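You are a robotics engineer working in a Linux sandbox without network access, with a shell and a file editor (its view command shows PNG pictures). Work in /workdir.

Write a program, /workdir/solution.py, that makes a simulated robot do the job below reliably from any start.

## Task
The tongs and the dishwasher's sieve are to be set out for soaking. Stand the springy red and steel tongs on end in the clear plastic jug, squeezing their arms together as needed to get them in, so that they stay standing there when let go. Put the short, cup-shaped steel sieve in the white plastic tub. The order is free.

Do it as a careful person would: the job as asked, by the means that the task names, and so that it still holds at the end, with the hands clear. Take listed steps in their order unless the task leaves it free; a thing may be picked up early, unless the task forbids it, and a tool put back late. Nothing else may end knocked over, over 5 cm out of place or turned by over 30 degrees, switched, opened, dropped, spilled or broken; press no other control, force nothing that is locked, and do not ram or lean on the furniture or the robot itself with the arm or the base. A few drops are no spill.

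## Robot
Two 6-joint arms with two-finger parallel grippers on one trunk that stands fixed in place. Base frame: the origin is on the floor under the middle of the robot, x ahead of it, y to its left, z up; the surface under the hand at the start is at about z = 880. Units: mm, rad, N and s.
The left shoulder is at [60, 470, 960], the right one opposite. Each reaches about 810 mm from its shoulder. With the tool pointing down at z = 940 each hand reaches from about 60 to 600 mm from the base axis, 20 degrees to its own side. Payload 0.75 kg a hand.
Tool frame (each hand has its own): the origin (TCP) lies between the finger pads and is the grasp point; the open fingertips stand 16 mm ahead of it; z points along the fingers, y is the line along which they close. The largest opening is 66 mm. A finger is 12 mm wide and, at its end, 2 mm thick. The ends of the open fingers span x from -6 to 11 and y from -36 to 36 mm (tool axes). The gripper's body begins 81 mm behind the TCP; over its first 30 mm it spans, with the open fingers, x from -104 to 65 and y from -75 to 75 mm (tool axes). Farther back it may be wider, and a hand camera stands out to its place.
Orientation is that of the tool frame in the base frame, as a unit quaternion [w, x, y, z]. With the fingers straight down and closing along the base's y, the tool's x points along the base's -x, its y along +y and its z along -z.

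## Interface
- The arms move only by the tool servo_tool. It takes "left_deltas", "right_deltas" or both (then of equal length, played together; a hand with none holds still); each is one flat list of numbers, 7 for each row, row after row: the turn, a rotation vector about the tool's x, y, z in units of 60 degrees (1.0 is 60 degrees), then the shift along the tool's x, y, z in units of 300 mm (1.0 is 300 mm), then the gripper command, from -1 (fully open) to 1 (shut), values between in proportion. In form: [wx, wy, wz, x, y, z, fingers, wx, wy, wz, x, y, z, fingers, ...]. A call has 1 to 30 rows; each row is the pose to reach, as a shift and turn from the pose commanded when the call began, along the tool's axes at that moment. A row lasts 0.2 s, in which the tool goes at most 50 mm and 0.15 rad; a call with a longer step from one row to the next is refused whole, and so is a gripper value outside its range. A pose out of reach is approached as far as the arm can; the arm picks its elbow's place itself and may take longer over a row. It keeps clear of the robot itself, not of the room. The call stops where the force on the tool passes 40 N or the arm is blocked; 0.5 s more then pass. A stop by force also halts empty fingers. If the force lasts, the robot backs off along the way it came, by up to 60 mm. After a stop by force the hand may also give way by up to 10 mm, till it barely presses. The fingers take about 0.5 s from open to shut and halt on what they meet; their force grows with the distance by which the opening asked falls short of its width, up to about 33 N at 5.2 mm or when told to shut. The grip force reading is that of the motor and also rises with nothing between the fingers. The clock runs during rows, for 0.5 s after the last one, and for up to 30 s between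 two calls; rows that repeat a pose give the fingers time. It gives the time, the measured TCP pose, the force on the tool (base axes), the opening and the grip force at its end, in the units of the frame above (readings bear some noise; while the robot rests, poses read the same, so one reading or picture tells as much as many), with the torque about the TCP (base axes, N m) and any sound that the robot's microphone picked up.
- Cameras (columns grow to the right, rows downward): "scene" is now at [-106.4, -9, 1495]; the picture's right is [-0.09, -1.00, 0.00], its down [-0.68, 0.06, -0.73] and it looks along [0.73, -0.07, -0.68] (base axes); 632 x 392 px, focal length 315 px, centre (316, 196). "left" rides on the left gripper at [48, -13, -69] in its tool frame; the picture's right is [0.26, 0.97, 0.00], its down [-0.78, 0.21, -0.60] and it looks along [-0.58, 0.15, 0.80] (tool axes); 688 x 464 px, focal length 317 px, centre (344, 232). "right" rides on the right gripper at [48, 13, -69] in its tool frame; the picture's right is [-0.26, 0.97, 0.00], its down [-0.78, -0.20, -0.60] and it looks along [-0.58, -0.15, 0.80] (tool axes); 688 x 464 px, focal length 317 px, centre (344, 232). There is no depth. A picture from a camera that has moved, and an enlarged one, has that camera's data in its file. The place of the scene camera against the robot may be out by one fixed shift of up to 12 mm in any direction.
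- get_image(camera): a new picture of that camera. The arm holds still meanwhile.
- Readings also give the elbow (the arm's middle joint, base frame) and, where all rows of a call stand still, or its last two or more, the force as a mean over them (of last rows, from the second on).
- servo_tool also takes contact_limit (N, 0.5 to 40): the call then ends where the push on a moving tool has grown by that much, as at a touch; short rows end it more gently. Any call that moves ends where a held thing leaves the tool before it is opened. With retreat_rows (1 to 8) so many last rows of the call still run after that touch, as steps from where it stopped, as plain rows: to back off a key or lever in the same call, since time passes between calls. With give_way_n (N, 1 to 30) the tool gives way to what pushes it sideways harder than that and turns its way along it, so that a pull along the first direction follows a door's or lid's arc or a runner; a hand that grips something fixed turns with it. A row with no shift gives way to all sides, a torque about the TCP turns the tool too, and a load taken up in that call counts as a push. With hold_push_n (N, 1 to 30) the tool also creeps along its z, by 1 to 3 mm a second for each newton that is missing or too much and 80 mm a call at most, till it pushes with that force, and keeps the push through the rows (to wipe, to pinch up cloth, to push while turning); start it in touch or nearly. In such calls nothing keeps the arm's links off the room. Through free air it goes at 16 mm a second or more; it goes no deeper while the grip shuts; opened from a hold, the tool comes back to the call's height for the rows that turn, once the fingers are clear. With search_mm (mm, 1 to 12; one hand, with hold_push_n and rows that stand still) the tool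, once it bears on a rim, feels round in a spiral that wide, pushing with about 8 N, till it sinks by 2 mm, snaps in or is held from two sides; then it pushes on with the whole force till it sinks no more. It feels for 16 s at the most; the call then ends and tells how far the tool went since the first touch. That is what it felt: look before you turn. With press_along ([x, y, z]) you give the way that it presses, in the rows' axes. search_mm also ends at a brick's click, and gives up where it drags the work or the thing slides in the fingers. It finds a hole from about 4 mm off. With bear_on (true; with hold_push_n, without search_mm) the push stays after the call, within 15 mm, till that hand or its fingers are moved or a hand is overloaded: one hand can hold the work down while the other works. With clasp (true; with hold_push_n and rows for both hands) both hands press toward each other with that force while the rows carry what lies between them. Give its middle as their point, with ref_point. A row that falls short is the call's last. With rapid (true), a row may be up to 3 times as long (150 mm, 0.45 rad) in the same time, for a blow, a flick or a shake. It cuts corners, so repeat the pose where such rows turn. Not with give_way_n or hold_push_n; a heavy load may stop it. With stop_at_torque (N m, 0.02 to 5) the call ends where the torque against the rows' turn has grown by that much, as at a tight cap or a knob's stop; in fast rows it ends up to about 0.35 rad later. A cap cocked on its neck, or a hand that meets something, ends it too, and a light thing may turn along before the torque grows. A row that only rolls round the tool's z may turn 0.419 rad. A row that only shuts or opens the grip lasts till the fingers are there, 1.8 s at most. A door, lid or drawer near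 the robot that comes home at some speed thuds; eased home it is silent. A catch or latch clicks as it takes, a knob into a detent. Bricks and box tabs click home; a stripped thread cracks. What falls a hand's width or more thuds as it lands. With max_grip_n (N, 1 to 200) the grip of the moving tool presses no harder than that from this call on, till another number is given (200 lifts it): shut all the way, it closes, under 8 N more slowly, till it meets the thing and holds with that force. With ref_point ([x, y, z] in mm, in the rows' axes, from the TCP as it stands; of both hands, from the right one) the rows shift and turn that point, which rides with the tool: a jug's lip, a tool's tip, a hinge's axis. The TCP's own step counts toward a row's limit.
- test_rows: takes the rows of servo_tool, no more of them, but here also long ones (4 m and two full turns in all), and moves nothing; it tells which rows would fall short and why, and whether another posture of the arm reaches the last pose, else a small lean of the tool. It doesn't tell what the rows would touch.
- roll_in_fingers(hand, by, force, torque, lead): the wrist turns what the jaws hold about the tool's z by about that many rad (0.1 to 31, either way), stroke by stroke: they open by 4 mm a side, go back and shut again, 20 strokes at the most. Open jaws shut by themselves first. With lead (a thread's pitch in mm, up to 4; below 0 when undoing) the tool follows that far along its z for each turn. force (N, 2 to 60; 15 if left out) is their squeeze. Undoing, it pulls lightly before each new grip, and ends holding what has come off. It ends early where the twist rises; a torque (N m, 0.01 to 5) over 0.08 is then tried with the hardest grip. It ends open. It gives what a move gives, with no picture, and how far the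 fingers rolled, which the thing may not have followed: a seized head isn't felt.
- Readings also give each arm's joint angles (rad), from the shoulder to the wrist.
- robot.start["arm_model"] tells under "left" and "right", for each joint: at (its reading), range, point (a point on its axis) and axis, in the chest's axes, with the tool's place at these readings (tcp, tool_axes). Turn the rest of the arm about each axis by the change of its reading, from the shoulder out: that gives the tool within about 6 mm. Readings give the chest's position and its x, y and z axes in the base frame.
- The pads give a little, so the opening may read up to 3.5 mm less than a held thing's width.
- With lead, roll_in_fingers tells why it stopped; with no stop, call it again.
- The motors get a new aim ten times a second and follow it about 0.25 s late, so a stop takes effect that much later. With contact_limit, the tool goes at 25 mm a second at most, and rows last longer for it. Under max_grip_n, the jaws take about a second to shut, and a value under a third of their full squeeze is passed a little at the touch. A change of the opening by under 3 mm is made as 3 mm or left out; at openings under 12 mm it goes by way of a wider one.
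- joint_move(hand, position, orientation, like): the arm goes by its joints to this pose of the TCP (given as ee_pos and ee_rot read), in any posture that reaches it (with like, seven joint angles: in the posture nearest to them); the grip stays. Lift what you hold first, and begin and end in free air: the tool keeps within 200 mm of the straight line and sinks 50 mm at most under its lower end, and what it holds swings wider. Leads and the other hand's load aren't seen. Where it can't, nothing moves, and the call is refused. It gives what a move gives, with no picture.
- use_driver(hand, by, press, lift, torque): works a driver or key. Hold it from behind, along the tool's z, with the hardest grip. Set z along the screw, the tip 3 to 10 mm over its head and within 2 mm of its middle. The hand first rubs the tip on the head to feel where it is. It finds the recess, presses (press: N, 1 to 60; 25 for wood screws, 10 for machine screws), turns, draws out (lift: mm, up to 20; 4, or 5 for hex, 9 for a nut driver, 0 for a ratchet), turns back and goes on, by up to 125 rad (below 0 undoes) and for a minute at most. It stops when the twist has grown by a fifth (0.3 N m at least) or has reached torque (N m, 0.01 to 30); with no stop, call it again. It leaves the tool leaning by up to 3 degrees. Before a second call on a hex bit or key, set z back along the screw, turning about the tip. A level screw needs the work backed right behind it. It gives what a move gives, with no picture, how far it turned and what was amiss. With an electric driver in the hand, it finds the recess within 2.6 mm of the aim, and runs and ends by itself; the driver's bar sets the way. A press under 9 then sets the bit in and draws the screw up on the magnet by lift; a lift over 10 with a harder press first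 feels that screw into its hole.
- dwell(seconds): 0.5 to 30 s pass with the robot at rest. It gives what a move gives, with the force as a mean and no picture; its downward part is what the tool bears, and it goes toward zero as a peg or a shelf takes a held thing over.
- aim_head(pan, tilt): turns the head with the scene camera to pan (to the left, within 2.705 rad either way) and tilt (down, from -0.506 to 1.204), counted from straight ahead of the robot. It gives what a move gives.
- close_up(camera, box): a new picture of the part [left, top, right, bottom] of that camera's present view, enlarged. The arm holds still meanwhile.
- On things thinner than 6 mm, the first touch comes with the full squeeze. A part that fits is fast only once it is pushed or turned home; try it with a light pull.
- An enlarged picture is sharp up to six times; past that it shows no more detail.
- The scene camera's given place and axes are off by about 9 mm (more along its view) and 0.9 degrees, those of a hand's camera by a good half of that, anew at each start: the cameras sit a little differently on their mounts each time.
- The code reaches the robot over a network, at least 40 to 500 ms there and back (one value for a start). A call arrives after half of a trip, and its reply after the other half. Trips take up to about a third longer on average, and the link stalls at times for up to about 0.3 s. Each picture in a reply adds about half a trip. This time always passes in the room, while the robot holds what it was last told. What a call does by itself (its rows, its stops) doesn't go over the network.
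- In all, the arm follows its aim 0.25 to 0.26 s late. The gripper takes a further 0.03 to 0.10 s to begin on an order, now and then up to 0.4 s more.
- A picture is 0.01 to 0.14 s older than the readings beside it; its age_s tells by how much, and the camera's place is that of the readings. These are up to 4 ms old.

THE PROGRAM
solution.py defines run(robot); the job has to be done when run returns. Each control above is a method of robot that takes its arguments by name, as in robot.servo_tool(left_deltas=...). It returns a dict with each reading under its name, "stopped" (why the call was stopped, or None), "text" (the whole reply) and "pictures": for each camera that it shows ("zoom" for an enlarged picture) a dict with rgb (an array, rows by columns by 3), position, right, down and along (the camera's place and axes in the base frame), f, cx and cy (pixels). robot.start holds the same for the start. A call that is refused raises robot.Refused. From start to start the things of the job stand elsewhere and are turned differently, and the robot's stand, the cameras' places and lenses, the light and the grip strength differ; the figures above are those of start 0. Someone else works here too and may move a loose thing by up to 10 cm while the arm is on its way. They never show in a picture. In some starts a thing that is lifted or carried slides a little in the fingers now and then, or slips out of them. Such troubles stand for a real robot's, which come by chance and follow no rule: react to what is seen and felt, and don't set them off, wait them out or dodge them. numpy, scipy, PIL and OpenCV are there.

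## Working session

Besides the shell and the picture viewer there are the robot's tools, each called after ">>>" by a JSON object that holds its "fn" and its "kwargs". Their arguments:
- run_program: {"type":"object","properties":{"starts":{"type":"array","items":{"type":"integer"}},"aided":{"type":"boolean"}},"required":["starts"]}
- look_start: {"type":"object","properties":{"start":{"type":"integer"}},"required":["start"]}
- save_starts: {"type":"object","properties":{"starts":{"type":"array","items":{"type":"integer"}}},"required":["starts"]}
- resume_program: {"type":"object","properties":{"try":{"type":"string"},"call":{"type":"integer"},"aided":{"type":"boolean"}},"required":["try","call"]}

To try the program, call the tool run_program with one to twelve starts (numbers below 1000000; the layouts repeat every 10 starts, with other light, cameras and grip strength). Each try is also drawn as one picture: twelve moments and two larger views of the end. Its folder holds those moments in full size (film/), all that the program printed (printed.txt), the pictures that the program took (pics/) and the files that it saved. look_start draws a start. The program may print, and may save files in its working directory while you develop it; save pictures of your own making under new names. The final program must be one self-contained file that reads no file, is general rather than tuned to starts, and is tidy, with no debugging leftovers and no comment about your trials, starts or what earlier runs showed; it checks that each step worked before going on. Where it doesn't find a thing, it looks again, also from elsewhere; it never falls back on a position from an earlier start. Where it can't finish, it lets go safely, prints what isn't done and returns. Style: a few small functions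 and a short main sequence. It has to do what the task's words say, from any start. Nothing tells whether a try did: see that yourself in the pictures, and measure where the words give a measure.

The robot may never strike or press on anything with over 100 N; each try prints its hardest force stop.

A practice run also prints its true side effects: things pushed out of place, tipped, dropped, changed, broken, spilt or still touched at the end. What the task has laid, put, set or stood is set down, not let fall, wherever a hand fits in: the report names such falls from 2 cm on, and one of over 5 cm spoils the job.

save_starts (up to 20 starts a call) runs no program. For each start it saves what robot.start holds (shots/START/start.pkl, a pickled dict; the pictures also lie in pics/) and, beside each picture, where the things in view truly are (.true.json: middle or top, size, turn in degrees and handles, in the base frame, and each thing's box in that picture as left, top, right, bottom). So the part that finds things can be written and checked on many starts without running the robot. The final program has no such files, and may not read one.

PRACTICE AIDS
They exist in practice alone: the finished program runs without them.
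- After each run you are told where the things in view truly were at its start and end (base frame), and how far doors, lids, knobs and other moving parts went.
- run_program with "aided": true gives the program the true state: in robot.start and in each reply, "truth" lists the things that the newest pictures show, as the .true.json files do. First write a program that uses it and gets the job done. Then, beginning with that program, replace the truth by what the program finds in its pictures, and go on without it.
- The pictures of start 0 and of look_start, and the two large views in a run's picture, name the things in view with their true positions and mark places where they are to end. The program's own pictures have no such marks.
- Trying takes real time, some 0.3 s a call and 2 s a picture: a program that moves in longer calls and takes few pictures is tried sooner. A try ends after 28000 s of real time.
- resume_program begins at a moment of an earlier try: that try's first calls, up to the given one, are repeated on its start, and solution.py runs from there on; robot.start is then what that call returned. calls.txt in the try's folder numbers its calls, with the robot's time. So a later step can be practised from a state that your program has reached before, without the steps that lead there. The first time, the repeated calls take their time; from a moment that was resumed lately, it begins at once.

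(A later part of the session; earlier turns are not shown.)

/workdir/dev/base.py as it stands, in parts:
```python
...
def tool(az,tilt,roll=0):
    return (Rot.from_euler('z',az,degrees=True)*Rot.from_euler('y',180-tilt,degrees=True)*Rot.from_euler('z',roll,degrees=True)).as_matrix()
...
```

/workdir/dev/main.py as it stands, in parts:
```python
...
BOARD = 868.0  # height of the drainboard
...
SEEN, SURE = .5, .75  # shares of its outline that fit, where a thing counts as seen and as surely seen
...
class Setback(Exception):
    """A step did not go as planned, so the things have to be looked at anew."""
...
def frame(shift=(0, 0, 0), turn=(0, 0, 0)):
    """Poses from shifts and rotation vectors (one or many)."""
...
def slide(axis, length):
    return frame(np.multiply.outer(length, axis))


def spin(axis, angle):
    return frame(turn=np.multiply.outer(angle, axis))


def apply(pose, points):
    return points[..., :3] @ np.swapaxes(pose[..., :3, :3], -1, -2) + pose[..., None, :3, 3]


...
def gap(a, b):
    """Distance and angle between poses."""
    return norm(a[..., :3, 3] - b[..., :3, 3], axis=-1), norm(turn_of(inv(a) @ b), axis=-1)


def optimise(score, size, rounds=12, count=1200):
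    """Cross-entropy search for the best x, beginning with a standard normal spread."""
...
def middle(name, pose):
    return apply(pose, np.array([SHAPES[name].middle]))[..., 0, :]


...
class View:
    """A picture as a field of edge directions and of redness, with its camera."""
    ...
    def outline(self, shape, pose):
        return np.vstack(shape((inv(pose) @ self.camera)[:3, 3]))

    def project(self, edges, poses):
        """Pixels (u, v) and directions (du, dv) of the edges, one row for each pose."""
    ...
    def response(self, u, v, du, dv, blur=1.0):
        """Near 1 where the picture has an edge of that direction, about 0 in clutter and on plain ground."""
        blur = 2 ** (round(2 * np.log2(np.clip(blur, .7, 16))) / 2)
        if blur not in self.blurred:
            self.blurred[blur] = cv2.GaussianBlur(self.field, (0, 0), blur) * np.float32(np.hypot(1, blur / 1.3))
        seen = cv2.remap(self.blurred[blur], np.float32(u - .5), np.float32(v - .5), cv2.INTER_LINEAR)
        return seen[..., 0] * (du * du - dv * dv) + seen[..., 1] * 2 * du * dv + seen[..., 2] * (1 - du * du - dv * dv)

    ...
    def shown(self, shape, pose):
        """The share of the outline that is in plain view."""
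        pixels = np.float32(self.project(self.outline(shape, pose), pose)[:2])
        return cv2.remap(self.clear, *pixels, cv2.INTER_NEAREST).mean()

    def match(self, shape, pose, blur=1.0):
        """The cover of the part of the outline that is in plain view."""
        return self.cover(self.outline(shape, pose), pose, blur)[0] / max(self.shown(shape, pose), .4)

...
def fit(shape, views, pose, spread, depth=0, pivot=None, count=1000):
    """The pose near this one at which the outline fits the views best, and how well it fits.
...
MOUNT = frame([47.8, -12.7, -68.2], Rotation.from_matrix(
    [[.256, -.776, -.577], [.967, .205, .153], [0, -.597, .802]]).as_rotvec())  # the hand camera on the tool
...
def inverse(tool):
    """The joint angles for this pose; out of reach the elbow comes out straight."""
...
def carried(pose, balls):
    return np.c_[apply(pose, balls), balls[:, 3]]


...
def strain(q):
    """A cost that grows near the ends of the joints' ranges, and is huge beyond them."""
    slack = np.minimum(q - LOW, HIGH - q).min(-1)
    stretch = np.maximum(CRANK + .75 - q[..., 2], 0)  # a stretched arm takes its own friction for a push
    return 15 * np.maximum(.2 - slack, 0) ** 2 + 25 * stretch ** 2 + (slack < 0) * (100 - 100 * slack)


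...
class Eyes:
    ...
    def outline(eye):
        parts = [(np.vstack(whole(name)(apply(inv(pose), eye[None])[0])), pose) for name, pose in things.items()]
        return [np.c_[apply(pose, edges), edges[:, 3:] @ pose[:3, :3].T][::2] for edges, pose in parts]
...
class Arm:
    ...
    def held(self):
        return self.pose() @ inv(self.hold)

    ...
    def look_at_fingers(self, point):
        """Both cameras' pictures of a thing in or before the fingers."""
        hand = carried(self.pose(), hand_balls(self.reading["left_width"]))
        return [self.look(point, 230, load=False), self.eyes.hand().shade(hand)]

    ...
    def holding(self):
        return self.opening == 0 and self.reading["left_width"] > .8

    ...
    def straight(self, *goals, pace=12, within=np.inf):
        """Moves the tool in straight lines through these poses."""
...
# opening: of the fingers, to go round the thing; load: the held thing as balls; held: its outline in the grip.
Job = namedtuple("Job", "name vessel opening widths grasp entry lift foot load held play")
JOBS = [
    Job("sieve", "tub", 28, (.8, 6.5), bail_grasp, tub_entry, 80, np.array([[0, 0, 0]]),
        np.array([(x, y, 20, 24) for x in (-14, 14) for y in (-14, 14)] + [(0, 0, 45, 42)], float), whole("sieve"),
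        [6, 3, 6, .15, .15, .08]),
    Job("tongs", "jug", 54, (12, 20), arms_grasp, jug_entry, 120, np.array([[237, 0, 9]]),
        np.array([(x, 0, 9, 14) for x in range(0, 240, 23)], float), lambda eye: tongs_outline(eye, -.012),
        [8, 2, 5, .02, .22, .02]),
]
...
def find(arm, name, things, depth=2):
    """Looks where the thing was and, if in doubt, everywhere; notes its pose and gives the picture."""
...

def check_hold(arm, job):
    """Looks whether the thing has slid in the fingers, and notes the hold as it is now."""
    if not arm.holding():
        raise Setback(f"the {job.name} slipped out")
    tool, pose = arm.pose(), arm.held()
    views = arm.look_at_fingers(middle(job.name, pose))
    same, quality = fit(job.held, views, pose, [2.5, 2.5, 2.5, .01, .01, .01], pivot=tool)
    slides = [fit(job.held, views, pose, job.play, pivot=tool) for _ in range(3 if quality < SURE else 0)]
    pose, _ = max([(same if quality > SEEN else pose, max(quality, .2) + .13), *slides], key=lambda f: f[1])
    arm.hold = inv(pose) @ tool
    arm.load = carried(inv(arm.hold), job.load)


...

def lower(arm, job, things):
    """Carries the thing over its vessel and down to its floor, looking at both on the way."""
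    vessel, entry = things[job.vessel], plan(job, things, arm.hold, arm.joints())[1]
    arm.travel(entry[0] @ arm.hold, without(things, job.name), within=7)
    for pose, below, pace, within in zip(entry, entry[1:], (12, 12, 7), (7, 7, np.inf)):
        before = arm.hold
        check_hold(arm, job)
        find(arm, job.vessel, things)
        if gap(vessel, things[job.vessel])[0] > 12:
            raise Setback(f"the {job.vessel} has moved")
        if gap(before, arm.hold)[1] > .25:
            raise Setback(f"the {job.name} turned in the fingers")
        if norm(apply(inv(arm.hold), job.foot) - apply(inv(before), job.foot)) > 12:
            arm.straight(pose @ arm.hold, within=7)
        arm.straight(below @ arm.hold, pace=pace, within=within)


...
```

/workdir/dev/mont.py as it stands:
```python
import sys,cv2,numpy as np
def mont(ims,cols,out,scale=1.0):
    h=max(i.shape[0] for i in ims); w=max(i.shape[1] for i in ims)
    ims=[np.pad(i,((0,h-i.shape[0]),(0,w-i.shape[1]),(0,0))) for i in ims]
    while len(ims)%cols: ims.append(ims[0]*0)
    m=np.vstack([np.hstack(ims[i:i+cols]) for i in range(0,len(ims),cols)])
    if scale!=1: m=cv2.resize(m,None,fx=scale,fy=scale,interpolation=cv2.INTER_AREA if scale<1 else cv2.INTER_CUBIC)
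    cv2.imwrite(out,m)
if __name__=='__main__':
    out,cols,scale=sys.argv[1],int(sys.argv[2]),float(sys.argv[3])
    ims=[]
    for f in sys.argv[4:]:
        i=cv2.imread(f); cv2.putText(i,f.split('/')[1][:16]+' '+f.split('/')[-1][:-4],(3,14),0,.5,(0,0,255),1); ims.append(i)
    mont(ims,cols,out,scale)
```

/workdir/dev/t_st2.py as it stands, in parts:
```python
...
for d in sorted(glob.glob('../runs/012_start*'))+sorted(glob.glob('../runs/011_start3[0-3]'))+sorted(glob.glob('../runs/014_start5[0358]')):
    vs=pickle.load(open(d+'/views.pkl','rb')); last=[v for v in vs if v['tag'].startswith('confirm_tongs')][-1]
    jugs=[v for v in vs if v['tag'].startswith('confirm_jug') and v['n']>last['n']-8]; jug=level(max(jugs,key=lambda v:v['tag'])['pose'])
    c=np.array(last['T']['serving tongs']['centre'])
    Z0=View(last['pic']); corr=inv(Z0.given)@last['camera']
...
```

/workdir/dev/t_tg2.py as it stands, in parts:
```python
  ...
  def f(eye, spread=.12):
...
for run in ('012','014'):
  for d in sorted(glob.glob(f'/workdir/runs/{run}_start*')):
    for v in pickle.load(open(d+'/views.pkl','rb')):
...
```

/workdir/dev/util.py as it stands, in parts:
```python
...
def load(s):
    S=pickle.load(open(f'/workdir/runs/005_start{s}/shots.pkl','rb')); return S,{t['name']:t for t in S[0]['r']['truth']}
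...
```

View /workdir/dev/a.png

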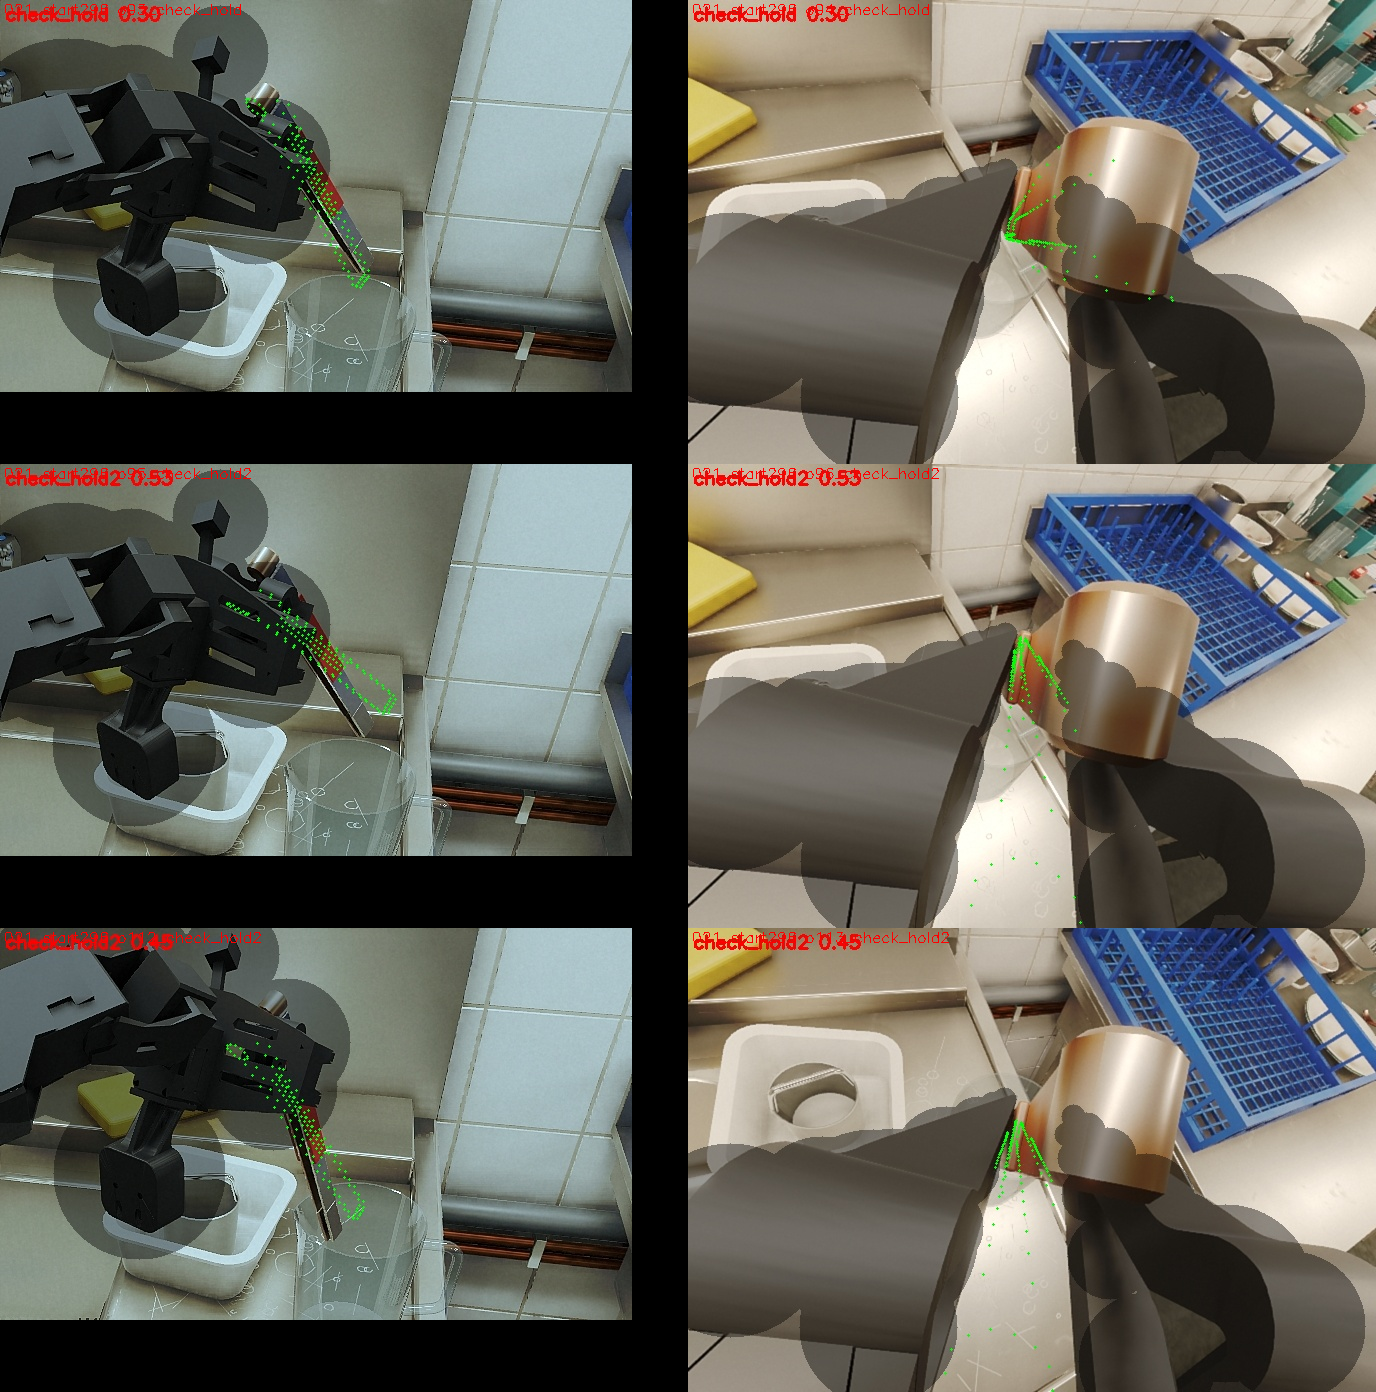

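```bash
cd /workdir/dev; cat > mk_h.py <<'E'
import glob,pickle,numpy as np
from main import *
D=[]
for run in ('011','012','014','021'):
  for d in sorted(glob.glob(f'/workdir/runs/{run}_start*')):
    vs=pickle.load(open(d+'/views.pkl','rb')); k=0
    if run=='011' and d[-2:] in('24','44'): continue
    for a,b in zip(vs,vs[1:]):
        if a['tag'].startswith('check_hold ') and b['tag']==a['tag'] and b['pic']['rgb'].shape[1]==688 and a['pic']['rgb'].shape[1]==632:
            t=a['T']['serving tongs']
            if t['centre'][2]>900 and norm(middle('tongs',a['pose'])-t['centre'])<90 and norm((b['camera']@inv(MOUNT))[:3,3]-(a['pose']@[55,0,10,1])[:3])<30:
                D.append(dict(s=d.split('/')[-1].replace('_start','/'),n=a['n'],v=[{x:v[x] for x in('pic','camera','clear')} for v in (a,b)],pose=a['pose'],t=t))
pickle.dump(D,open('holds.pkl','wb')); print(len(D))
E
python3 mk_h.py; cat > t_h2.py <<'E'
import sys,pickle,numpy as np
from main import *
job=JOBS[1]
def mk(v):
    V=View(v['pic']); V.camera=v['camera']; V.clear=v['clear'].astype(np.float32); V.field*=V.clear[...,None]; return V
def est(views,pose,tool):
    same, quality = fit(job.held, views, pose, [2.5, 2.5, 2.5, .01, .01, .01], pivot=tool)
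    slides = [fit(job.held, views, pose, job.play, pivot=tool) for _ in range(3 if quality < SURE else 0)]
    return max([(same if quality > SEEN else pose, max(quality, .2) + .13), *slides], key=lambda f: f[1])
tilt=lambda p:np.degrees(np.arccos(p[2,2]))
D=pickle.load(open('holds.pkl','rb'))[int(sys.argv[1])::2]; out=[]
for d in D:
    views=[mk(v) for v in d['v']]; tool=views[1].camera@inv(MOUNT); row=[tilt(d['pose'])-d['t']['tilt']]
    for vs in (views,views[:1]):
        p,q=est(vs,d['pose'],tool); row+=[tilt(p)-d['t']['tilt'],views[0].match(job.held,p)]
    out.append((d['s'],d['n'],d['t']['tilt'],views[0].shown(job.held,p),*row))
pickle.dump(out,open(f'/tmp/h{sys.argv[1]}.pkl','wb'))
E
export OMP_NUM_THREADS=1; time (python3 t_h2.py 0 & python3 t_h2.py 1; wait); python3 - <<'E'
import pickle,numpy as np
o=sorted(sum([pickle.load(open(f'/tmp/h{i}.pkl','rb')) for i in (0,1)],[])); A=np.array([r[2:] for r in o])
print('err pct',[np.percentile(abs(A[:,i]),[50,90,97,100]).round(1) for i in (2,3,5)])
for r in o:
    if max(abs(r[5]),abs(r[7]))>3.5: print(r[0],r[1],'tilt',r[2],'shown %.2f prior %.0f both %.0f (%.2f) scene %.0f (%.2f)'%r[3:])
E
```

```text
183
err pct [array([  0.7,   7.4,  34.2, 179.4]), array([  0.7,   4.7,  15.3, 179.1]), array([  0.6,   3. ,  11.5, 179.2])]
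011/35 75 tilt 98 shown 0.95 prior 1 both 1 (0.32) scene 14 (0.49)
011/35 87 tilt 101 shown 0.93 prior 1 both 1 (0.35) scene 12 (0.52)
011/35 125 tilt 102 shown 0.91 prior 2 both 2 (0.30) scene 11 (0.53)
011/35 154 tilt 101 shown 0.91 prior 6 both 6 (0.26) scene 10 (0.47)
011/35 166 tilt 100 shown 0.96 prior 6 both 6 (0.31) scene 12 (0.49)
011/35 174 tilt 104 shown 0.92 prior 8 both 8 (0.29) scene 11 (0.49)
011/35 183 tilt 100 shown 0.92 prior 7 both 7 (0.19) scene 11 (0.54)
011/35 195 tilt 98 shown 0.92 prior 7 both 7 (0.16) scene 11 (0.46)
011/35 207 tilt 98 shown 0.95 prior 7 both 7 (0.31) scene 13 (0.50)
014/55 91 tilt 180 shown 0.72 prior -179 both -179 (0.86) scene -179 (0.86)
014/55 93 tilt 88 shown 0.85 prior 4 both 4 (0.73) scene 4 (0.74)
014/55 96 tilt 86 shown 0.83 prior 8 both 8 (0.78) scene 8 (0.78)
014/55 99 tilt 82 shown 0.84 prior 15 both 15 (0.77) scene 15 (0.77)
021/266 68 tilt 37 shown 0.68 prior -37 both -5 (0.58) scene -1 (0.77)
021/296 93 tilt 128 shown 0.48 prior -5 both 11 (0.39) scene -1 (0.73)
021/296 102 tilt 128 shown 0.47 prior 11 both 11 (0.38) scene -1 (0.61)
021/296 110 tilt 112 shown 0.43 prior 15 both 15 (0.07) scene -2 (0.66)
021/296 119 tilt 105 shown 0.46 prior 16 both 16 (0.03) scene 3 (0.53)
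021/296 128 tilt 100 shown 0.50 prior 15 both 15 (0.08) scene 3 (0.58)
021/296 137 tilt 93 shown 0.66 prior -5 both -5 (0.71) scene -5 (0.71)
021/318 70 tilt 174 shown 0.70 prior -54 both -54 (-0.10) scene 1 (0.79)
021/318 82 tilt 178 shown 0.67 prior -65 both -65 (-0.15) scene 0 (0.78)
021/318 91 tilt 174 shown 0.68 prior -66 both -66 (-0.20) scene -4 (0.72)
real	1m39.046s
user	2m51.250s
sys	0m11.182s
```

```bash
cd /workdir; grep -v '^\[[0-9]*\] \(adjust\|PLACE\|fit#[0-9]* check_hold2\|fit#[0-9]* confirm\)' runs/021_start318/log.txt | awk -F'[][]' '$2>=150 && $2<=262' | cut -c1-130 | sed 's/ w 1[0-9.]* gf.*//; s/moved \[[^]]*\]//; s/  */ /g'; python3 dev/mont.py dev/a.png 2 .8 runs/021_start318/o70_* runs/021_start318/o71_* runs/021_start318/o82_* runs/021_start318/o91_*
```

```text
[152] truth serving tongs [347.0, 50.0, 877.0] -84.0 0 [868.0, 886.0]
[152] SOUND 82 ['heard: thud']
[153] grip calls 82-83 at [347.7 108.2 886.9]
[157] truth serving tongs [348.0, 52.0, 986.0] -84.0 0 [976.0, 995.0]
[157] straight calls 84-84 miss [ 0.3 1.1 -2.1] 0.2deg at [348. 109.3 995.6]
[157] fit#68 check_hold q=0.76 [0.83, 0.68] turn [ 0.1 -0.3 -0.5] at [349.4 165.9 974.2]
[157] HOLD tongs tool in thing [56.6 -0.4 21.2] change [ 0.1 -0.3 -0.5] thing mid [347.4 50.9 983.6] tilt 0
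[165] truth serving tongs [376.0, -37.0, 1016.0] -92.0 68 [915.0, 1118.0]
[171] truth serving tongs [482.0, -74.0, 1131.0] -84.0 116 [1079.0, 1184.0]
[177] truth serving tongs [612.0, -25.0, 1194.0] -67.0 174 [1172.0, 1217.0]
[177] travel calls 87-89 miss [-0.7 0.4 3.5] 0.3deg at [ 579.7 31.7 1189.7]
[177] truth serving tongs [614.0, -25.0, 1194.0] -67.0 174 [1172.0, 1217.0]
[177] fit#70 check_hold q=0.16 [-0.1, 0.42] turn [-0. -0.1 0.7] at [ 571.6 39.7 1246.9]
[177] HOLD tongs tool in thing [56.6 -0.4 21.2] change [0. 0. 0.] thing mid [ 600.8 -2. 1145.2] tilt 120
[185] truth serving tongs [622.0, -42.0, 1118.0] -67.0 178 [1106.0, 1129.0]
[185] straight calls 97-97 miss [-2. -0.4 -1.7] 0.6deg at [ 589.1 15.3 1120.9]
[185] fit#82 check_hold q=0.06 [-0.15, 0.26] turn [0.1 0.2 0.3] at [ 584.9 14.9 1183.2]
[185] HOLD tongs tool in thing [56.6 -0.4 21.2] change [ 0. 0. -0.] thing mid [ 607.5 -13.5 1072. ] tilt 113
[190] truth serving tongs [634.0, -56.0, 1056.0] -67.0 174 [1034.0, 1078.0]
[190] straight calls 101-101 miss [-0. -0.6 0.5] 0.3deg at [ 601. 0.5 1064.8]
[190] fit#91 check_hold q=0.01 [-0.2, 0.22] turn [ 0.2 -0.2 0.5] at [ 600.9 -4.8 1125.3]
[190] HOLD tongs tool in thing [49. -0.2 11.3] change [ 0.9 59.6 1. ] thing mid [ 632.7 -56.2 1052.9] tilt 168
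[194] straight calls 105-105 miss [ 0.2 -0.4 0.2] 0.2deg at [ 601.2 0.1 1065. ]
[194] fit#100 check_hold q=0.58 [0.46, 0.7] turn [ 0.1 0.2 -0. ] at [ 578.5 39.2 1087. ]
[194] HOLD tongs tool in thing [47.1 0.6 7.1] change [-1.5 6.1 -1.3] thing mid [ 636.1 -57.5 1056. ] tilt 174
[198] straight calls 108-108 miss [-0.1 -0.3 -0.2] 0.2deg at [ 601.1 -0.2 1064.8]
[198] fit#108 check_hold q=0.74 [0.79, 0.69] turn [-0.3 0.1 -0.2] at [ 578.3 39.7 1076.9]
[198] HOLD tongs tool in thing [47. 0.8 7.2] change [-0.3 0.1 -0.2] thing mid [ 636.2 -57.8 1055.8] tilt 174
[201] straight calls 111-111 miss [ 0. -0.3 -0.3] 0.2deg at [ 601.1 -0.5 1064.5]
[201] fit#116 check_hold q=0.73 [0.78, 0.67] turn [-0.3 -0. 0.1] at [ 578.5 39.4 1076.6]
[201] HOLD tongs tool in thing [46.9 0.9 7.2] change [-0.3 -0. 0.1] thing mid [ 636.3 -58.1 1055.6] tilt 174
[205] straight calls 114-114 miss [ 0.2 -0.3 -0.5] 0.1deg at [ 601.3 -0.8 1064. ]
[205] fit#124 check_hold q=0.73 [0.79, 0.67] turn [-0.2 0. 0. ] at [ 578.7 39.2 1076. ]
[205] HOLD tongs tool in thing [47. 0.9 7.1] change [-0.2 0. 0. ] thing mid [ 636.5 -58.4 1055. ] tilt 174
[213] truth serving tongs [447.0, -131.0, 1082.0] -91.0 123 [1023.0, 1141.0]
[219] truth serving tongs [318.0, -71.0, 1012.0] -102.0 76 [910.0, 1113.0]
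[225] truth serving tongs [357.0, -22.0, 1041.0] -73.0 63 [926.0, 1155.0]
[225] travel calls 117-119 miss [ 4.2 0.3 -3.2] 1.0deg at [ 355.3 11.1 1096. ]
[229] truth serving tongs [351.0, 22.0, 960.0] -80.0 43 [868.0, 1052.0]
[234] truth serving tongs [348.0, 49.0, 884.0] -83.0 3 [868.0, 901.0]
[234] straight calls 120-121 miss [-0.6 -1.5 1.5] 0.4deg at [347.1 106.7 888.4]
[237] truth serving tongs [334.0, 48.0, 877.0] -89.0 1 [867.0, 887.0]
[239] grip calls 122-123 at [347.3 106.8 888.4] w 53.6 gf 0.1 F [-3.9, 2.3, -1.6]
[242] straight calls 124-124 miss [ 1. 2.9 -0.1] 0.2deg at [ 348.5 135.9 1009. ] w 53.6 gf 0.1 F [-2.5, -0.1, -9.9]
[249] travel calls 125-125 miss [1.5 3.6 0.9] 0.7deg at [ 301.5 433.6 1150.9] w 65.5 gf 0.0 F [5.6, -1.8, 1.6]
[258] travel calls 130-130 miss [-5.1 -4.6 1. ] 0.7deg at [342. 127.2 965.3] w 65.5 gf 0.1 F [3.3, -1.6, 7.1]
[258] fit#136 pick q=0.87 turn [-0.1 0.1 -0.4] at [346.2 165.5 867.2]
[261] straight calls 132-132 miss [ 0.3 -0.8 0. ] 0.7deg at [347. 116.2 916.1] w 53.6 gf 0.1 F [1.8, -2.3, 6.6]
[261] fit#137 check_place q=0.84 [0.97, 0.71] turn [ 0. -0. 0.2] at [346.2 164.2 867.9]
```

View /workdir/dev/a.png

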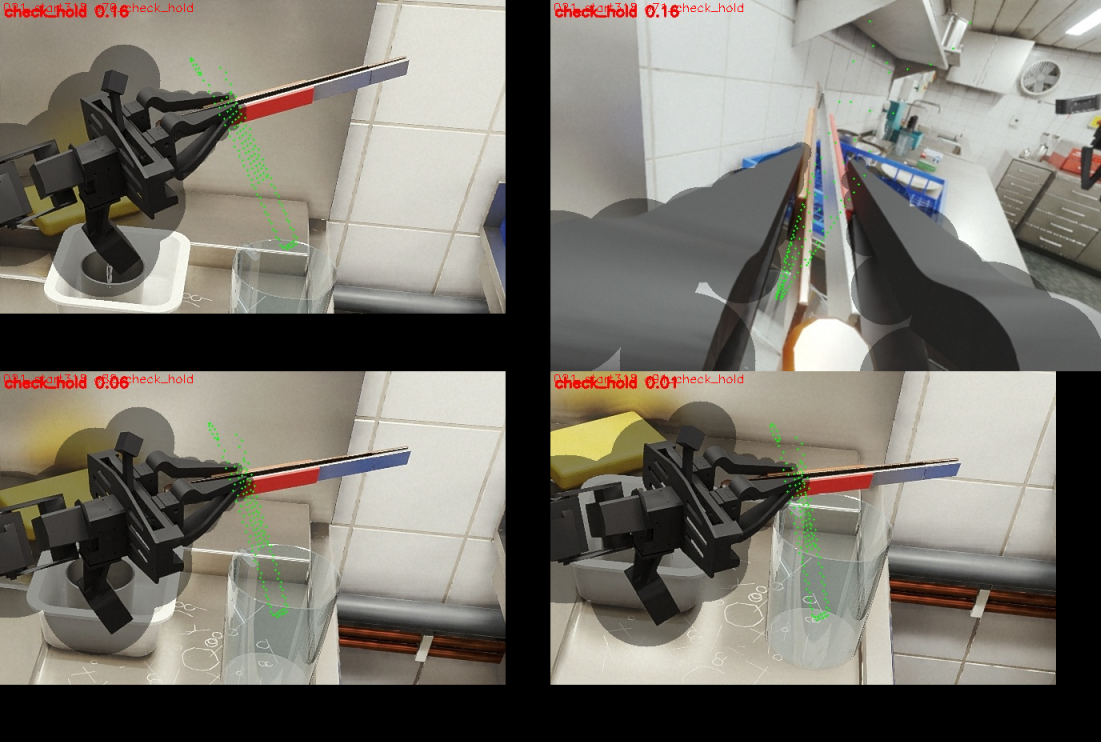

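```bash
cd /workdir/dev; python3 - <<'E'
s=open('main.py').read()
def rep(a,b):
    global s
    assert s.count(a)==1,a
    s=s.replace(a,b)
rep(s[s.index('def check_hold('):s.index('def lower(')],'''def fit_hold(job, views, pose, tool):
    """The pose of a held thing, which may have slid from this one, and how well it fits."""
    same, quality = fit(job.held, views, pose, [2.5, 2.5, 2.5, .01, .01, .01], pivot=tool)
    turns = tool @ spin(Y, job.play[4] * np.array([0, 0, 2, -2, 4, -4])) @ inv(tool)
    slides = [fit(job.held, views, turn @ pose, job.play, pivot=tool) for turn in turns if quality < SURE]
    slid, better = max(slides, key=lambda f: f[1], default=(pose, 0))
    return (slid, better) if better > max(quality, .2) + .13 else (same if quality > SEEN else pose, quality)


def check_hold(arm, job):
    """Notes how the thing lies in the fingers now, and tells whether it was seen there."""
    if not arm.holding():
        raise Setback(f"the {job.name} slipped out")
    views = arm.look_at_fingers(middle(job.name, arm.held()))[:job.cameras]
    pose, quality = fit_hold(job, views, arm.held(), arm.pose())
    arm.hold = inv(pose) @ arm.pose()
    arm.load = carried(inv(arm.hold), job.load)
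    return quality > .4


def lift(arm, job, height):
    """Raises the held thing's foot straight up to this height, with as little turn as the joints allow."""
    foot = apply(arm.held(), job.foot)[0]

    def raised(x):
        return frame(np.maximum(foot, [-np.inf, -np.inf, BOARD + height]), .1 * x) @ frame(-foot) @ arm.pose()

    arm.straight(raised(optimise(lambda x: -strain(inverse(raised(x))) - (x * x).sum(1), 3)), pace=16, within=10)
    check_hold(arm, job)


''')
rep('''        check_hold(arm, job)
        find(arm, job.vessel, things)
''','''        if not check_hold(arm, job):
            raise Setback(f"no clear sight of the {job.name} in the fingers")
        find(arm, job.vessel, things)
''')
rep('lift foot load held play")','lift foot load held play cameras")')
rep('[6, 3, 6, .15, .15, .08])','[6, 3, 6, .15, .15, .08], 2)')
rep('[8, 2, 5, .02, .22, .02])','[8, 2, 5, .02, .22, .02], 1)')
open('main.py','w').write(s)
s=open('mk_h.py').read()
s=s.replace("            t=a['T']['serving tongs']\n","""            t=a['T']['serving tongs']; ts=a['T']['tank sieve']
            if norm((b['camera']@inv(MOUNT))[:3,3]-(a['pose']@[0,0,80,1])[:3])<25:
                D.append(dict(j=0,s=d.split('/')[-1].replace('_start','/'),n=a['n'],v=[{x:v[x] for x in('pic','camera','clear')} for v in (a,b)],pose=a['pose'],t=ts))
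""").replace("D.append(dict(s=","D.append(dict(j=1,s=").replace("('011','012'","('012'")
open('mk_h.py','w').write(s)
E
python3 mk_h.py; cat > t_h2.py <<'E'
import sys,pickle,numpy as np
from main import *
def mk(v):
    V=View(v['pic']); V.camera=v['camera']; V.clear=v['clear'].astype(np.float32); V.field*=V.clear[...,None]; return V
tilt=lambda p:np.degrees(np.arccos(p[2,2]))
D=pickle.load(open('holds.pkl','rb'))[int(sys.argv[1])::2]; out=[]
for d in D:
    job=JOBS[d['j']]; views=[mk(v) for v in d['v']]; tool=views[1].camera@inv(MOUNT)
    p,q=fit_hold(job,views[:job.cameras],d['pose'],tool)
    out.append((d['j'],d['s'],d['n'],d['t']['tilt'],views[0].shown(job.held,p),tilt(d['pose'])-d['t']['tilt'],tilt(p)-d['t']['tilt'],q,*[v.match(job.held,p) for v in views]))
pickle.dump(out,open(f'/tmp/h{sys.argv[1]}.pkl','wb'))
E
cat > t_h3.py <<'E'
import pickle,numpy as np
o=sorted(sum([pickle.load(open(f'/tmp/h{i}.pkl','rb')) for i in (0,1)],[]))
for j in (0,1):
    A=np.array([r[3:] for r in o if r[0]==j]); print(j,len(A),'err',np.percentile(abs(A[:,3]),[50,90,97]).round(1),'q',np.percentile(A[:,4],[0,3,10,50]).round(2))
for r in o:
    if abs(r[6])>4.5 or r[7]<.45: print(*r[:3],'tilt',r[3],'shown %.2f prior %.0f now %.0f q %.2f (%.2f %.2f)'%r[4:])
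E
export OMP_NUM_THREADS=1; time (python3 t_h2.py 0 & python3 t_h2.py 1; wait); python3 t_h3.py
```

```text
234
0 111 err [1.  3.4 4.9] q [0.26 0.32 0.45 0.62]
1 123 err [ 0.6  2.1 10.5] q [0.3  0.39 0.46 0.77]
0 012/35 25 tilt 5 shown 0.70 prior -5 now -5 q 0.65 (0.72 0.58)
0 012/35 33 tilt 18 shown 0.59 prior -5 now -5 q 0.53 (0.78 0.29)
0 012/35 42 tilt 15 shown 0.55 prior -5 now -5 q 0.54 (0.79 0.29)
0 012/41 30 tilt 9 shown 0.48 prior 1 now -9 q 0.72 (0.75 0.69)
0 012/42 22 tilt 0 shown 0.20 prior 0 now 0 q 0.41 (0.15 0.65)
0 012/48 25 tilt 0 shown 0.00 prior 1 now 1 q 0.31 (0.00 0.62)
0 012/48 33 tilt 12 shown 0.07 prior -1 now -1 q 0.26 (-0.01 0.56)
0 012/48 42 tilt 10 shown 0.08 prior -1 now -1 q 0.30 (0.02 0.58)
0 012/48 51 tilt 7 shown 0.08 prior -2 now -2 q 0.33 (0.04 0.62)
0 014/54 42 tilt 15 shown 0.58 prior 3 now 3 q 0.45 (0.63 0.33)
0 014/54 60 tilt 9 shown 0.57 prior 2 now 2 q 0.42 (0.56 0.27)
0 014/58 42 tilt 0 shown 0.02 prior 0 now 0 q 0.41 (-0.04 0.86)
0 014/58 50 tilt 10 shown 0.23 prior 0 now 0 q 0.42 (0.09 0.74)
0 014/58 59 tilt 8 shown 0.20 prior -0 now -0 q 0.30 (-0.11 0.68)
0 014/58 68 tilt 4 shown 0.22 prior 1 now 1 q 0.44 (0.20 0.69)
0 021/217 22 tilt 0 shown 0.13 prior 0 now 0 q 0.37 (-0.00 0.74)
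0 021/266 39 tilt 9 shown 0.51 prior -5 now -5 q 0.58 (0.82 0.35)
0 021/266 48 tilt 8 shown 0.50 prior -5 now -5 q 0.59 (0.73 0.44)
1 012/35 83 tilt 102 shown 0.30 prior -1 now -1 q 0.40 (0.38 0.81)
1 012/35 92 tilt 103 shown 0.26 prior -1 now -1 q 0.39 (0.37 0.74)
1 012/41 92 tilt 110 shown 0.26 prior 2 now -2 q 0.42 (0.42 0.11)
1 012/44 77 tilt 99 shown 0.37 prior 0 now 0 q 0.43 (0.29 0.80)
1 012/44 86 tilt 100 shown 0.63 prior -1 now 51 q 0.52 (0.52 -0.29)
1 012/44 95 tilt 101 shown 0.28 prior -0 now -0 q 0.42 (0.29 0.82)
1 012/49 87 tilt 101 shown 0.32 prior -1 now -1 q 0.38 (0.35 0.83)
1 012/49 96 tilt 102 shown 0.20 prior -0 now -0 q 0.32 (0.30 0.78)
1 014/55 91 tilt 180 shown 0.72 prior -179 now -179 q 0.86 (0.86 0.79)
1 014/55 96 tilt 86 shown 0.83 prior 8 now 8 q 0.77 (0.77 0.80)
1 014/55 99 tilt 82 shown 0.84 prior 15 now 15 q 0.77 (0.77 0.84)
1 021/266 94 tilt 111 shown 0.32 prior 1 now 1 q 0.42 (0.41 0.50)
1 021/296 119 tilt 105 shown 0.28 prior 16 now 46 q 0.60 (0.60 0.12)
1 021/296 128 tilt 100 shown 0.47 prior 15 now -5 q 0.62 (0.62 -0.05)
1 021/296 137 tilt 93 shown 0.66 prior -5 now -5 q 0.71 (0.71 0.30)
1 021/296 183 tilt 107 shown 0.28 prior -2 now -2 q 0.30 (0.29 0.64)
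real	1m39.625s
user	3m0.419s
sys	0m12.847s
```

```bash
cd /workdir/dev; cat > t_h4.py <<'E'
import sys,pickle,numpy as np
from main import *
def mk(v):
    V=View(v['pic']); V.camera=v['camera']; V.clear=v['clear'].astype(np.float32); V.field*=V.clear[...,None]; return V
D=pickle.load(open('holds.pkl','rb')); out=[]; r=np.random.default_rng(int(sys.argv[1]))
for i in range(int(sys.argv[1]),len(D),2):
    d=D[i]
    if d['s']=='014/55' and d['j']: continue
    job=JOBS[d['j']]; views=[mk(v) for v in d['v']]; tool=views[1].camera@inv(MOUNT)
    for a in (0,r.choice([-1,1])*r.uniform(.15,1.1 if d['j'] else .45)):
        piv=tool@slide(Z,8); pose=piv@spin(Y,a)@inv(piv)@d['pose']
        C=[pose,fit(job.held, views, pose, [2.5, 2.5, 2.5, .01, .01, .01], pivot=tool)[0]]
        for vs in (views,views[:1]):
            for t in (0,2,-2,4,-4):
                C.append(fit(job.held,vs,tool@spin(Y,job.play[4]*t)@inv(tool)@pose,job.play,pivot=tool)[0])
        feats=[]
        for p in C:
            f=[]
            for V in views:
                u,v,du,dv=V.project(V.outline(job.held,p),p)
                f.append(np.array([np.hypot(np.gradient(u[0]),np.gradient(v[0])),cv2.remap(V.clear,np.float32(u),np.float32(v),0)[0],V.response(u,v,du,dv)[0],V.response(u,v,du,dv,2)[0]],np.float32))
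            feats.append(f)
        out.append(dict(i=i,j=d['j'],s=d['s'],n=d['n'],a=a,t=d['t']['tilt'],ref=d['pose'],C=np.array(C),f=feats))
pickle.dump(out,open(f'/tmp/e{sys.argv[1]}.pkl','wb'))
E
cat > t_h5.py <<'E'
import pickle,numpy as np,sys
from main import *
O=sum([pickle.load(open(f'/tmp/e{i}.pkl','rb')) for i in (0,1)],[])
tilt=lambda p:np.degrees(np.arccos(p[...,2,2]))
def run(px,base,gain,floor,use,show=False,b=2):
    R={}
    for o in O:
        e=np.array([sum((np.minimum(x[0]/px,1)*x[1]*(np.minimum(4*x[b],1)-base)).mean() for x in f) for f in o['f']])
        k=use[np.argmax(e[use])]; k=k if e[k]>max(e[1],floor)+gain else 1
        err=abs(tilt(o['C'][k])-o['t'])
        if abs(tilt(o['ref'])-o['t'])<4: err=np.degrees(gap(o['C'][k],o['ref'])[1])
        R.setdefault((o['j'],o['a']!=0),[]).append((err,e[k],k!=1))
        if show and (err>(8 if o['j'] else 12) or e[k]<.12): print(o['j'],o['s'],o['n'],'a %.0f err %.0f k%d e %.2f same %.2f'%(np.degrees(o['a']),err,k,e[k],e[1]))
    s=''
    for k,v in sorted(R.items()):
        v=np.array(v); bad=v[:,0]>(8 if k[0] else 12); s+=f" | {k[0]}{'p' if k[1] else ' '} bad {bad.sum()} (e<={v[bad,1].max() if bad.any() else 0:.2f}) good e>={np.percentile(v[~bad,1],0):.2f}"
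    print(px,base,gain,floor,len(use),b,s)
ALL=np.arange(2,12)
if __name__=='__main__':
  for px in (4,8):
    for base in (.2,.35):
        for gain in (.08,.15): run(px,base,gain,0,ALL)
  run(6,.3,.1,0,ALL[:5]); run(6,.3,.1,0,ALL[5:]); run(6,.3,.1,0,ALL); run(6,.3,.1,0,ALL,b=3)
E
export OMP_NUM_THREADS=1; time (python3 t_h4.py 0 & python3 t_h4.py 1; wait); python3 t_h5.py
```

```text
4 0.2 0.08 0 10 2  | 0  bad 5 (e<=0.53) good e>=0.13 | 0p bad 7 (e<=0.53) good e>=0.22 | 1  bad 7 (e<=0.39) good e>=0.14 | 1p bad 6 (e<=0.52) good e>=0.18
4 0.2 0.15 0 10 2  | 0  bad 2 (e<=0.53) good e>=0.13 | 0p bad 9 (e<=0.53) good e>=0.24 | 1  bad 6 (e<=0.39) good e>=0.14 | 1p bad 6 (e<=0.52) good e>=0.18
4 0.35 0.08 0 10 2  | 0  bad 7 (e<=0.38) good e>=0.05 | 0p bad 6 (e<=0.38) good e>=0.13 | 1  bad 6 (e<=0.22) good e>=0.02 | 1p bad 8 (e<=0.33) good e>=0.10
4 0.35 0.15 0 10 2  | 0  bad 2 (e<=0.38) good e>=0.05 | 0p bad 11 (e<=0.38) good e>=0.15 | 1  bad 5 (e<=0.22) good e>=-0.03 | 1p bad 9 (e<=0.33) good e>=0.16
8 0.2 0.08 0 10 2  | 0  bad 5 (e<=0.42) good e>=0.13 | 0p bad 9 (e<=0.42) good e>=0.21 | 1  bad 7 (e<=0.29) good e>=0.15 | 1p bad 7 (e<=0.43) good e>=0.15
8 0.2 0.15 0 10 2  | 0  bad 1 (e<=0.42) good e>=0.13 | 0p bad 13 (e<=0.42) good e>=0.14 | 1  bad 6 (e<=0.29) good e>=0.06 | 1p bad 9 (e<=0.43) good e>=0.15
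8 0.35 0.08 0 10 2  | 0  bad 5 (e<=0.30) good e>=0.05 | 0p bad 9 (e<=0.30) good e>=0.12 | 1  bad 5 (e<=0.13) good e>=-0.03 | 1p bad 9 (e<=0.26) good e>=0.10
8 0.35 0.15 0 10 2  | 0  bad 1 (e<=0.30) good e>=0.04 | 0p bad 16 (e<=0.30) good e>=0.03 | 1  bad 4 (e<=0.11) good e>=-0.13 | 1p bad 13 (e<=0.26) good e>=0.16
6 0.3 0.1 0 5 2  | 0  bad 4 (e<=0.40) good e>=0.08 | 0p bad 9 (e<=0.40) good e>=0.16 | 1  bad 6 (e<=0.20) good e>=0.02 | 1p bad 8 (e<=0.34) good e>=0.11
6 0.3 0.1 0 5 2  | 0  bad 0 (e<=0.00) good e>=0.08 | 0p bad 23 (e<=0.26) good e>=0.02 | 1  bad 4 (e<=0.20) good e>=-0.08 | 1p bad 11 (e<=0.08) good e>=0.10
6 0.3 0.1 0 10 2  | 0  bad 4 (e<=0.40) good e>=0.08 | 0p bad 8 (e<=0.40) good e>=0.16 | 1  bad 6 (e<=0.20) good e>=0.02 | 1p bad 8 (e<=0.34) good e>=0.11
6 0.3 0.1 0 10 3  | 0  bad 6 (e<=0.42) good e>=0.11 | 0p bad 9 (e<=0.42) good e>=0.18 | 1  bad 4 (e<=0.26) good e>=0.03 | 1p bad 7 (e<=0.41) good e>=0.11
real	7m23.533s
user	13m12.957s
sys	0m56.440s
```

```bash
cd /workdir/dev; python3 -c "
from t_h5 import *
run(4,.25,.15,0,ALL,True)" | column -c 200
```

```text
bash: column: command not found
Exception ignored on flushing sys.stdout:
BrokenPipeError: [Errno 32] Broken pipe
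```

```bash
cd /workdir/dev; python3 -c "
from t_h5 import *
run(4,.25,.15,0,ALL,True)" | paste - - 
```

```text
0 012/40 53 a 18 err 12 k2 e 0.37 same 0.06	1 012/41 83 a 0 err 0 k1 e 0.11 same 0.11
1 012/41 83 a -38 err 38 k1 e -0.36 same -0.36	0 012/48 25 a -23 err 23 k1 e 0.12 same 0.12
0 012/48 42 a -22 err 22 k1 e 0.09 same 0.09	0 014/54 42 a 22 err 21 k1 e 0.27 same 0.27
0 014/54 60 a -18 err 17 k1 e 0.12 same 0.12	1 021/296 102 a 0 err 11 k1 e 0.32 same 0.32
1 021/296 102 a 24 err 13 k3 e 0.37 same -0.08	1 021/296 119 a 0 err 15 k1 e 0.17 same 0.17
1 021/296 137 a -43 err 10 k4 e 0.46 same -0.03	0 021/316 39 a 0 err 13 k3 e 0.48 same 0.25
0 021/316 39 a 23 err 13 k2 e 0.48 same 0.08	1 012/41 74 a 0 err 32 k3 e 0.27 same 0.06
1 012/41 74 a -16 err 32 k5 e 0.27 same -0.13	1 012/41 92 a 0 err 0 k1 e 0.10 same 0.10
1 012/41 92 a -31 err 30 k1 e -0.24 same -0.24	0 012/44 48 a 19 err 14 k1 e 0.23 same 0.23
0 012/48 33 a 0 err 0 k1 e 0.10 same 0.10	0 012/48 33 a -23 err 23 k1 e 0.08 same 0.08
0 012/48 51 a -20 err 20 k1 e 0.20 same 0.20	0 014/53 62 a 0 err 12 k3 e 0.43 same 0.27
0 014/54 51 a 20 err 20 k1 e 0.25 same 0.25	1 021/296 93 a 0 err 11 k5 e 0.33 same -0.02
1 021/296 93 a 52 err 11 k2 e 0.35 same -0.26	1 021/296 110 a 0 err 15 k1 e 0.15 same 0.15
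1 021/296 110 a 41 err 14 k2 e 0.20 same -0.00	1 021/296 128 a 0 err 15 k1 e 0.18 same 0.18
1 021/296 128 a 59 err 15 k4 e 0.18 same -0.07	4 0.25 0.15 0 10 2  | 0  bad 2 (e<=0.48) good e>=0.10 | 0p bad 10 (e<=0.48) good e>=0.21 | 1  bad 6 (e<=0.33) good e>=0.10 | 1p bad 8 (e<=0.46) good e>=0.21
```

```bash
cd /workdir/dev; python3 -c "
from t_h5 import *
for o in O:
    if o['j'] and o['a']==0 and (o['s'],o['n']) in (('012/41',74),('012/41',83),('021/296',93),('021/296',110),('012/44',86)):
        print(o['s'],o['n'],' '.join('[%.0f %.2f %.2f]'%(tilt(p)-o['t'],*[(np.minimum(x[0]/4,1)*x[1]*(np.minimum(4*x[2],1)-.25)).mean() for x in f]) for p,f in zip(o['C'][1:],o['f'][1:])).replace('0.','.'))
"
```

```text
012/41 83 [4 -.05 .16] [2 .03 .11] [35 -.23 .26] [2 .03 .11] [39 -.10 .28] [0 .09 .05] [-2 .14 -.02] [36 .12 -.24] [-2 .14 -.02] [42 -.00 -.07] [-22 .06 -.29]
012/44 86 [-1 .04 .52] [-1 .04 .52] [-1 .04 .53] [-1 .04 .52] [55 .08 .19] [-1 .04 .52] [-2 .06 .20] [51 .17 -.30] [-34 .02 .01] [51 .17 -.30] [-34 .02 .01]
012/41 74 [2 -.10 .16] [2 .03 .10] [35 -.02 .28] [-0 .12 .09] [35 -.02 .28] [-0 .11 .09] [-2 .21 -.10] [-2 .20 -.10] [-3 .21 -.03] [34 .03 -.08] [-44 .00 -.25]
021/296 93 [-5 -.08 .06] [11 .07 .26] [11 .07 .27] [-4 .10 .06] [11 .07 .27] [-51 -.02 -.05] [-1 .23 -.19] [-0 .23 -.18] [-1 .22 -.19] [-1 .18 -.06] [-48 .03 -.13]
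021/296 110 [15 -.06 .20] [12 .02 .16] [14 .01 .18] [12 .03 .16] [14 -.00 .18] [12 .03 .16] [-2 .18 -.14] [-1 .17 -.14] [-2 .17 -.14] [43 .03 -.24] [-2 .17 -.14]
```

```bash
cd /workdir/dev; cat > t_h6.py <<'E'
from t_h5 import *
def run(j,w,px,base,gain,use,show=False):
    R={}
    for o in O:
        if o['j']!=j: continue
        e=np.array([sum(k*(np.minimum(x[0]/px,1)*x[1]*(np.minimum(4*x[2],1)-base)).mean() for k,x in zip((1,w),f)) for f in o['f']])/(1+w)
        k=use[np.argmax(e[use])]; k=k if e[k]>max(e[1],0)+gain else 1
        err=abs(tilt(o['C'][k])-o['t'])
        if abs(tilt(o['ref'])-o['t'])<4: err=np.degrees(gap(o['C'][k],o['ref'])[1])
        R.setdefault(o['a']!=0,[]).append((err,e[k],k!=1))
        if show and (err>(7 if j else 12) or e[k]<.08): print(o['s'],o['n'],'a %.0f err %.0f k%d e %.2f same %.2f'%(np.degrees(o['a']),err,k,e[k],e[1]))
    s=''
    for k,v in sorted(R.items()):
        v=np.array(v); bad=v[:,0]>(7 if j else 12); s+=f" | {'p' if k else ' '} bad {bad.sum()} (e<={v[bad,1].max() if bad.any() else 0:.2f}) good e>={np.percentile(v[~bad,1],0):.2f} slid {v[:,2].sum():.0f}"
    print(j,w,px,base,gain,len(use),s)
if __name__=='__main__':
  for w in (.15,.25,.35):
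    for px,base in ((1,.25),(4,.25),(4,.15)):
        run(1,w,px,base,.05,ALL)
  for g in (.03,.07): run(1,.25,4,.25,g,ALL)
  for w in (.25,.5,1):
    for g in (.05,.07): run(0,w,4,.25,g,ALL)
E
python3 t_h6.py
```

```text
1 0.15 1 0.25 0.05 10  |   bad 3 (e<=0.19) good e>=0.07 slid 34 | p bad 2 (e<=0.15) good e>=0.07 slid 118
1 0.15 4 0.25 0.05 10  |   bad 2 (e<=0.18) good e>=0.06 slid 34 | p bad 2 (e<=0.14) good e>=0.06 slid 118
1 0.15 4 0.15 0.05 10  |   bad 2 (e<=0.24) good e>=0.09 slid 34 | p bad 3 (e<=0.21) good e>=0.09 slid 118
1 0.25 1 0.25 0.05 10  |   bad 3 (e<=0.19) good e>=0.01 slid 30 | p bad 3 (e<=0.26) good e>=0.05 slid 118
1 0.25 4 0.25 0.05 10  |   bad 2 (e<=0.13) good e>=0.05 slid 30 | p bad 2 (e<=0.25) good e>=0.05 slid 118
1 0.25 4 0.15 0.05 10  |   bad 3 (e<=0.23) good e>=0.08 slid 31 | p bad 4 (e<=0.31) good e>=0.08 slid 118
1 0.35 1 0.25 0.05 10  |   bad 3 (e<=0.15) good e>=0.03 slid 29 | p bad 5 (e<=0.26) good e>=0.06 slid 118
1 0.35 4 0.25 0.05 10  |   bad 2 (e<=0.13) good e>=-0.01 slid 27 | p bad 5 (e<=0.25) good e>=0.07 slid 117
1 0.35 4 0.15 0.05 10  |   bad 4 (e<=0.18) good e>=0.10 slid 29 | p bad 4 (e<=0.31) good e>=0.07 slid 118
1 0.25 4 0.25 0.03 10  |   bad 3 (e<=0.17) good e>=0.05 slid 37 | p bad 2 (e<=0.25) good e>=0.05 slid 118
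1 0.25 4 0.25 0.07 10  |   bad 2 (e<=0.13) good e>=-0.02 slid 23 | p bad 4 (e<=0.25) good e>=0.09 slid 116
0 0.25 4 0.25 0.05 10  |   bad 8 (e<=0.32) good e>=0.01 slid 62 | p bad 9 (e<=0.32) good e>=0.05 slid 101
0 0.25 4 0.25 0.07 10  |   bad 6 (e<=0.32) good e>=0.01 slid 48 | p bad 9 (e<=0.32) good e>=0.05 slid 99
0 0.5 4 0.25 0.05 10  |   bad 6 (e<=0.29) good e>=0.03 slid 44 | p bad 7 (e<=0.29) good e>=0.09 slid 104
0 0.5 4 0.25 0.07 10  |   bad 4 (e<=0.29) good e>=0.03 slid 26 | p bad 8 (e<=0.29) good e>=0.06 slid 98
0 1 4 0.25 0.05 10  |   bad 5 (e<=0.24) good e>=0.05 slid 28 | p bad 8 (e<=0.24) good e>=0.10 slid 100
0 1 4 0.25 0.07 10  |   bad 2 (e<=0.24) good e>=0.05 slid 16 | p bad 9 (e<=0.24) good e>=0.10 slid 95
```

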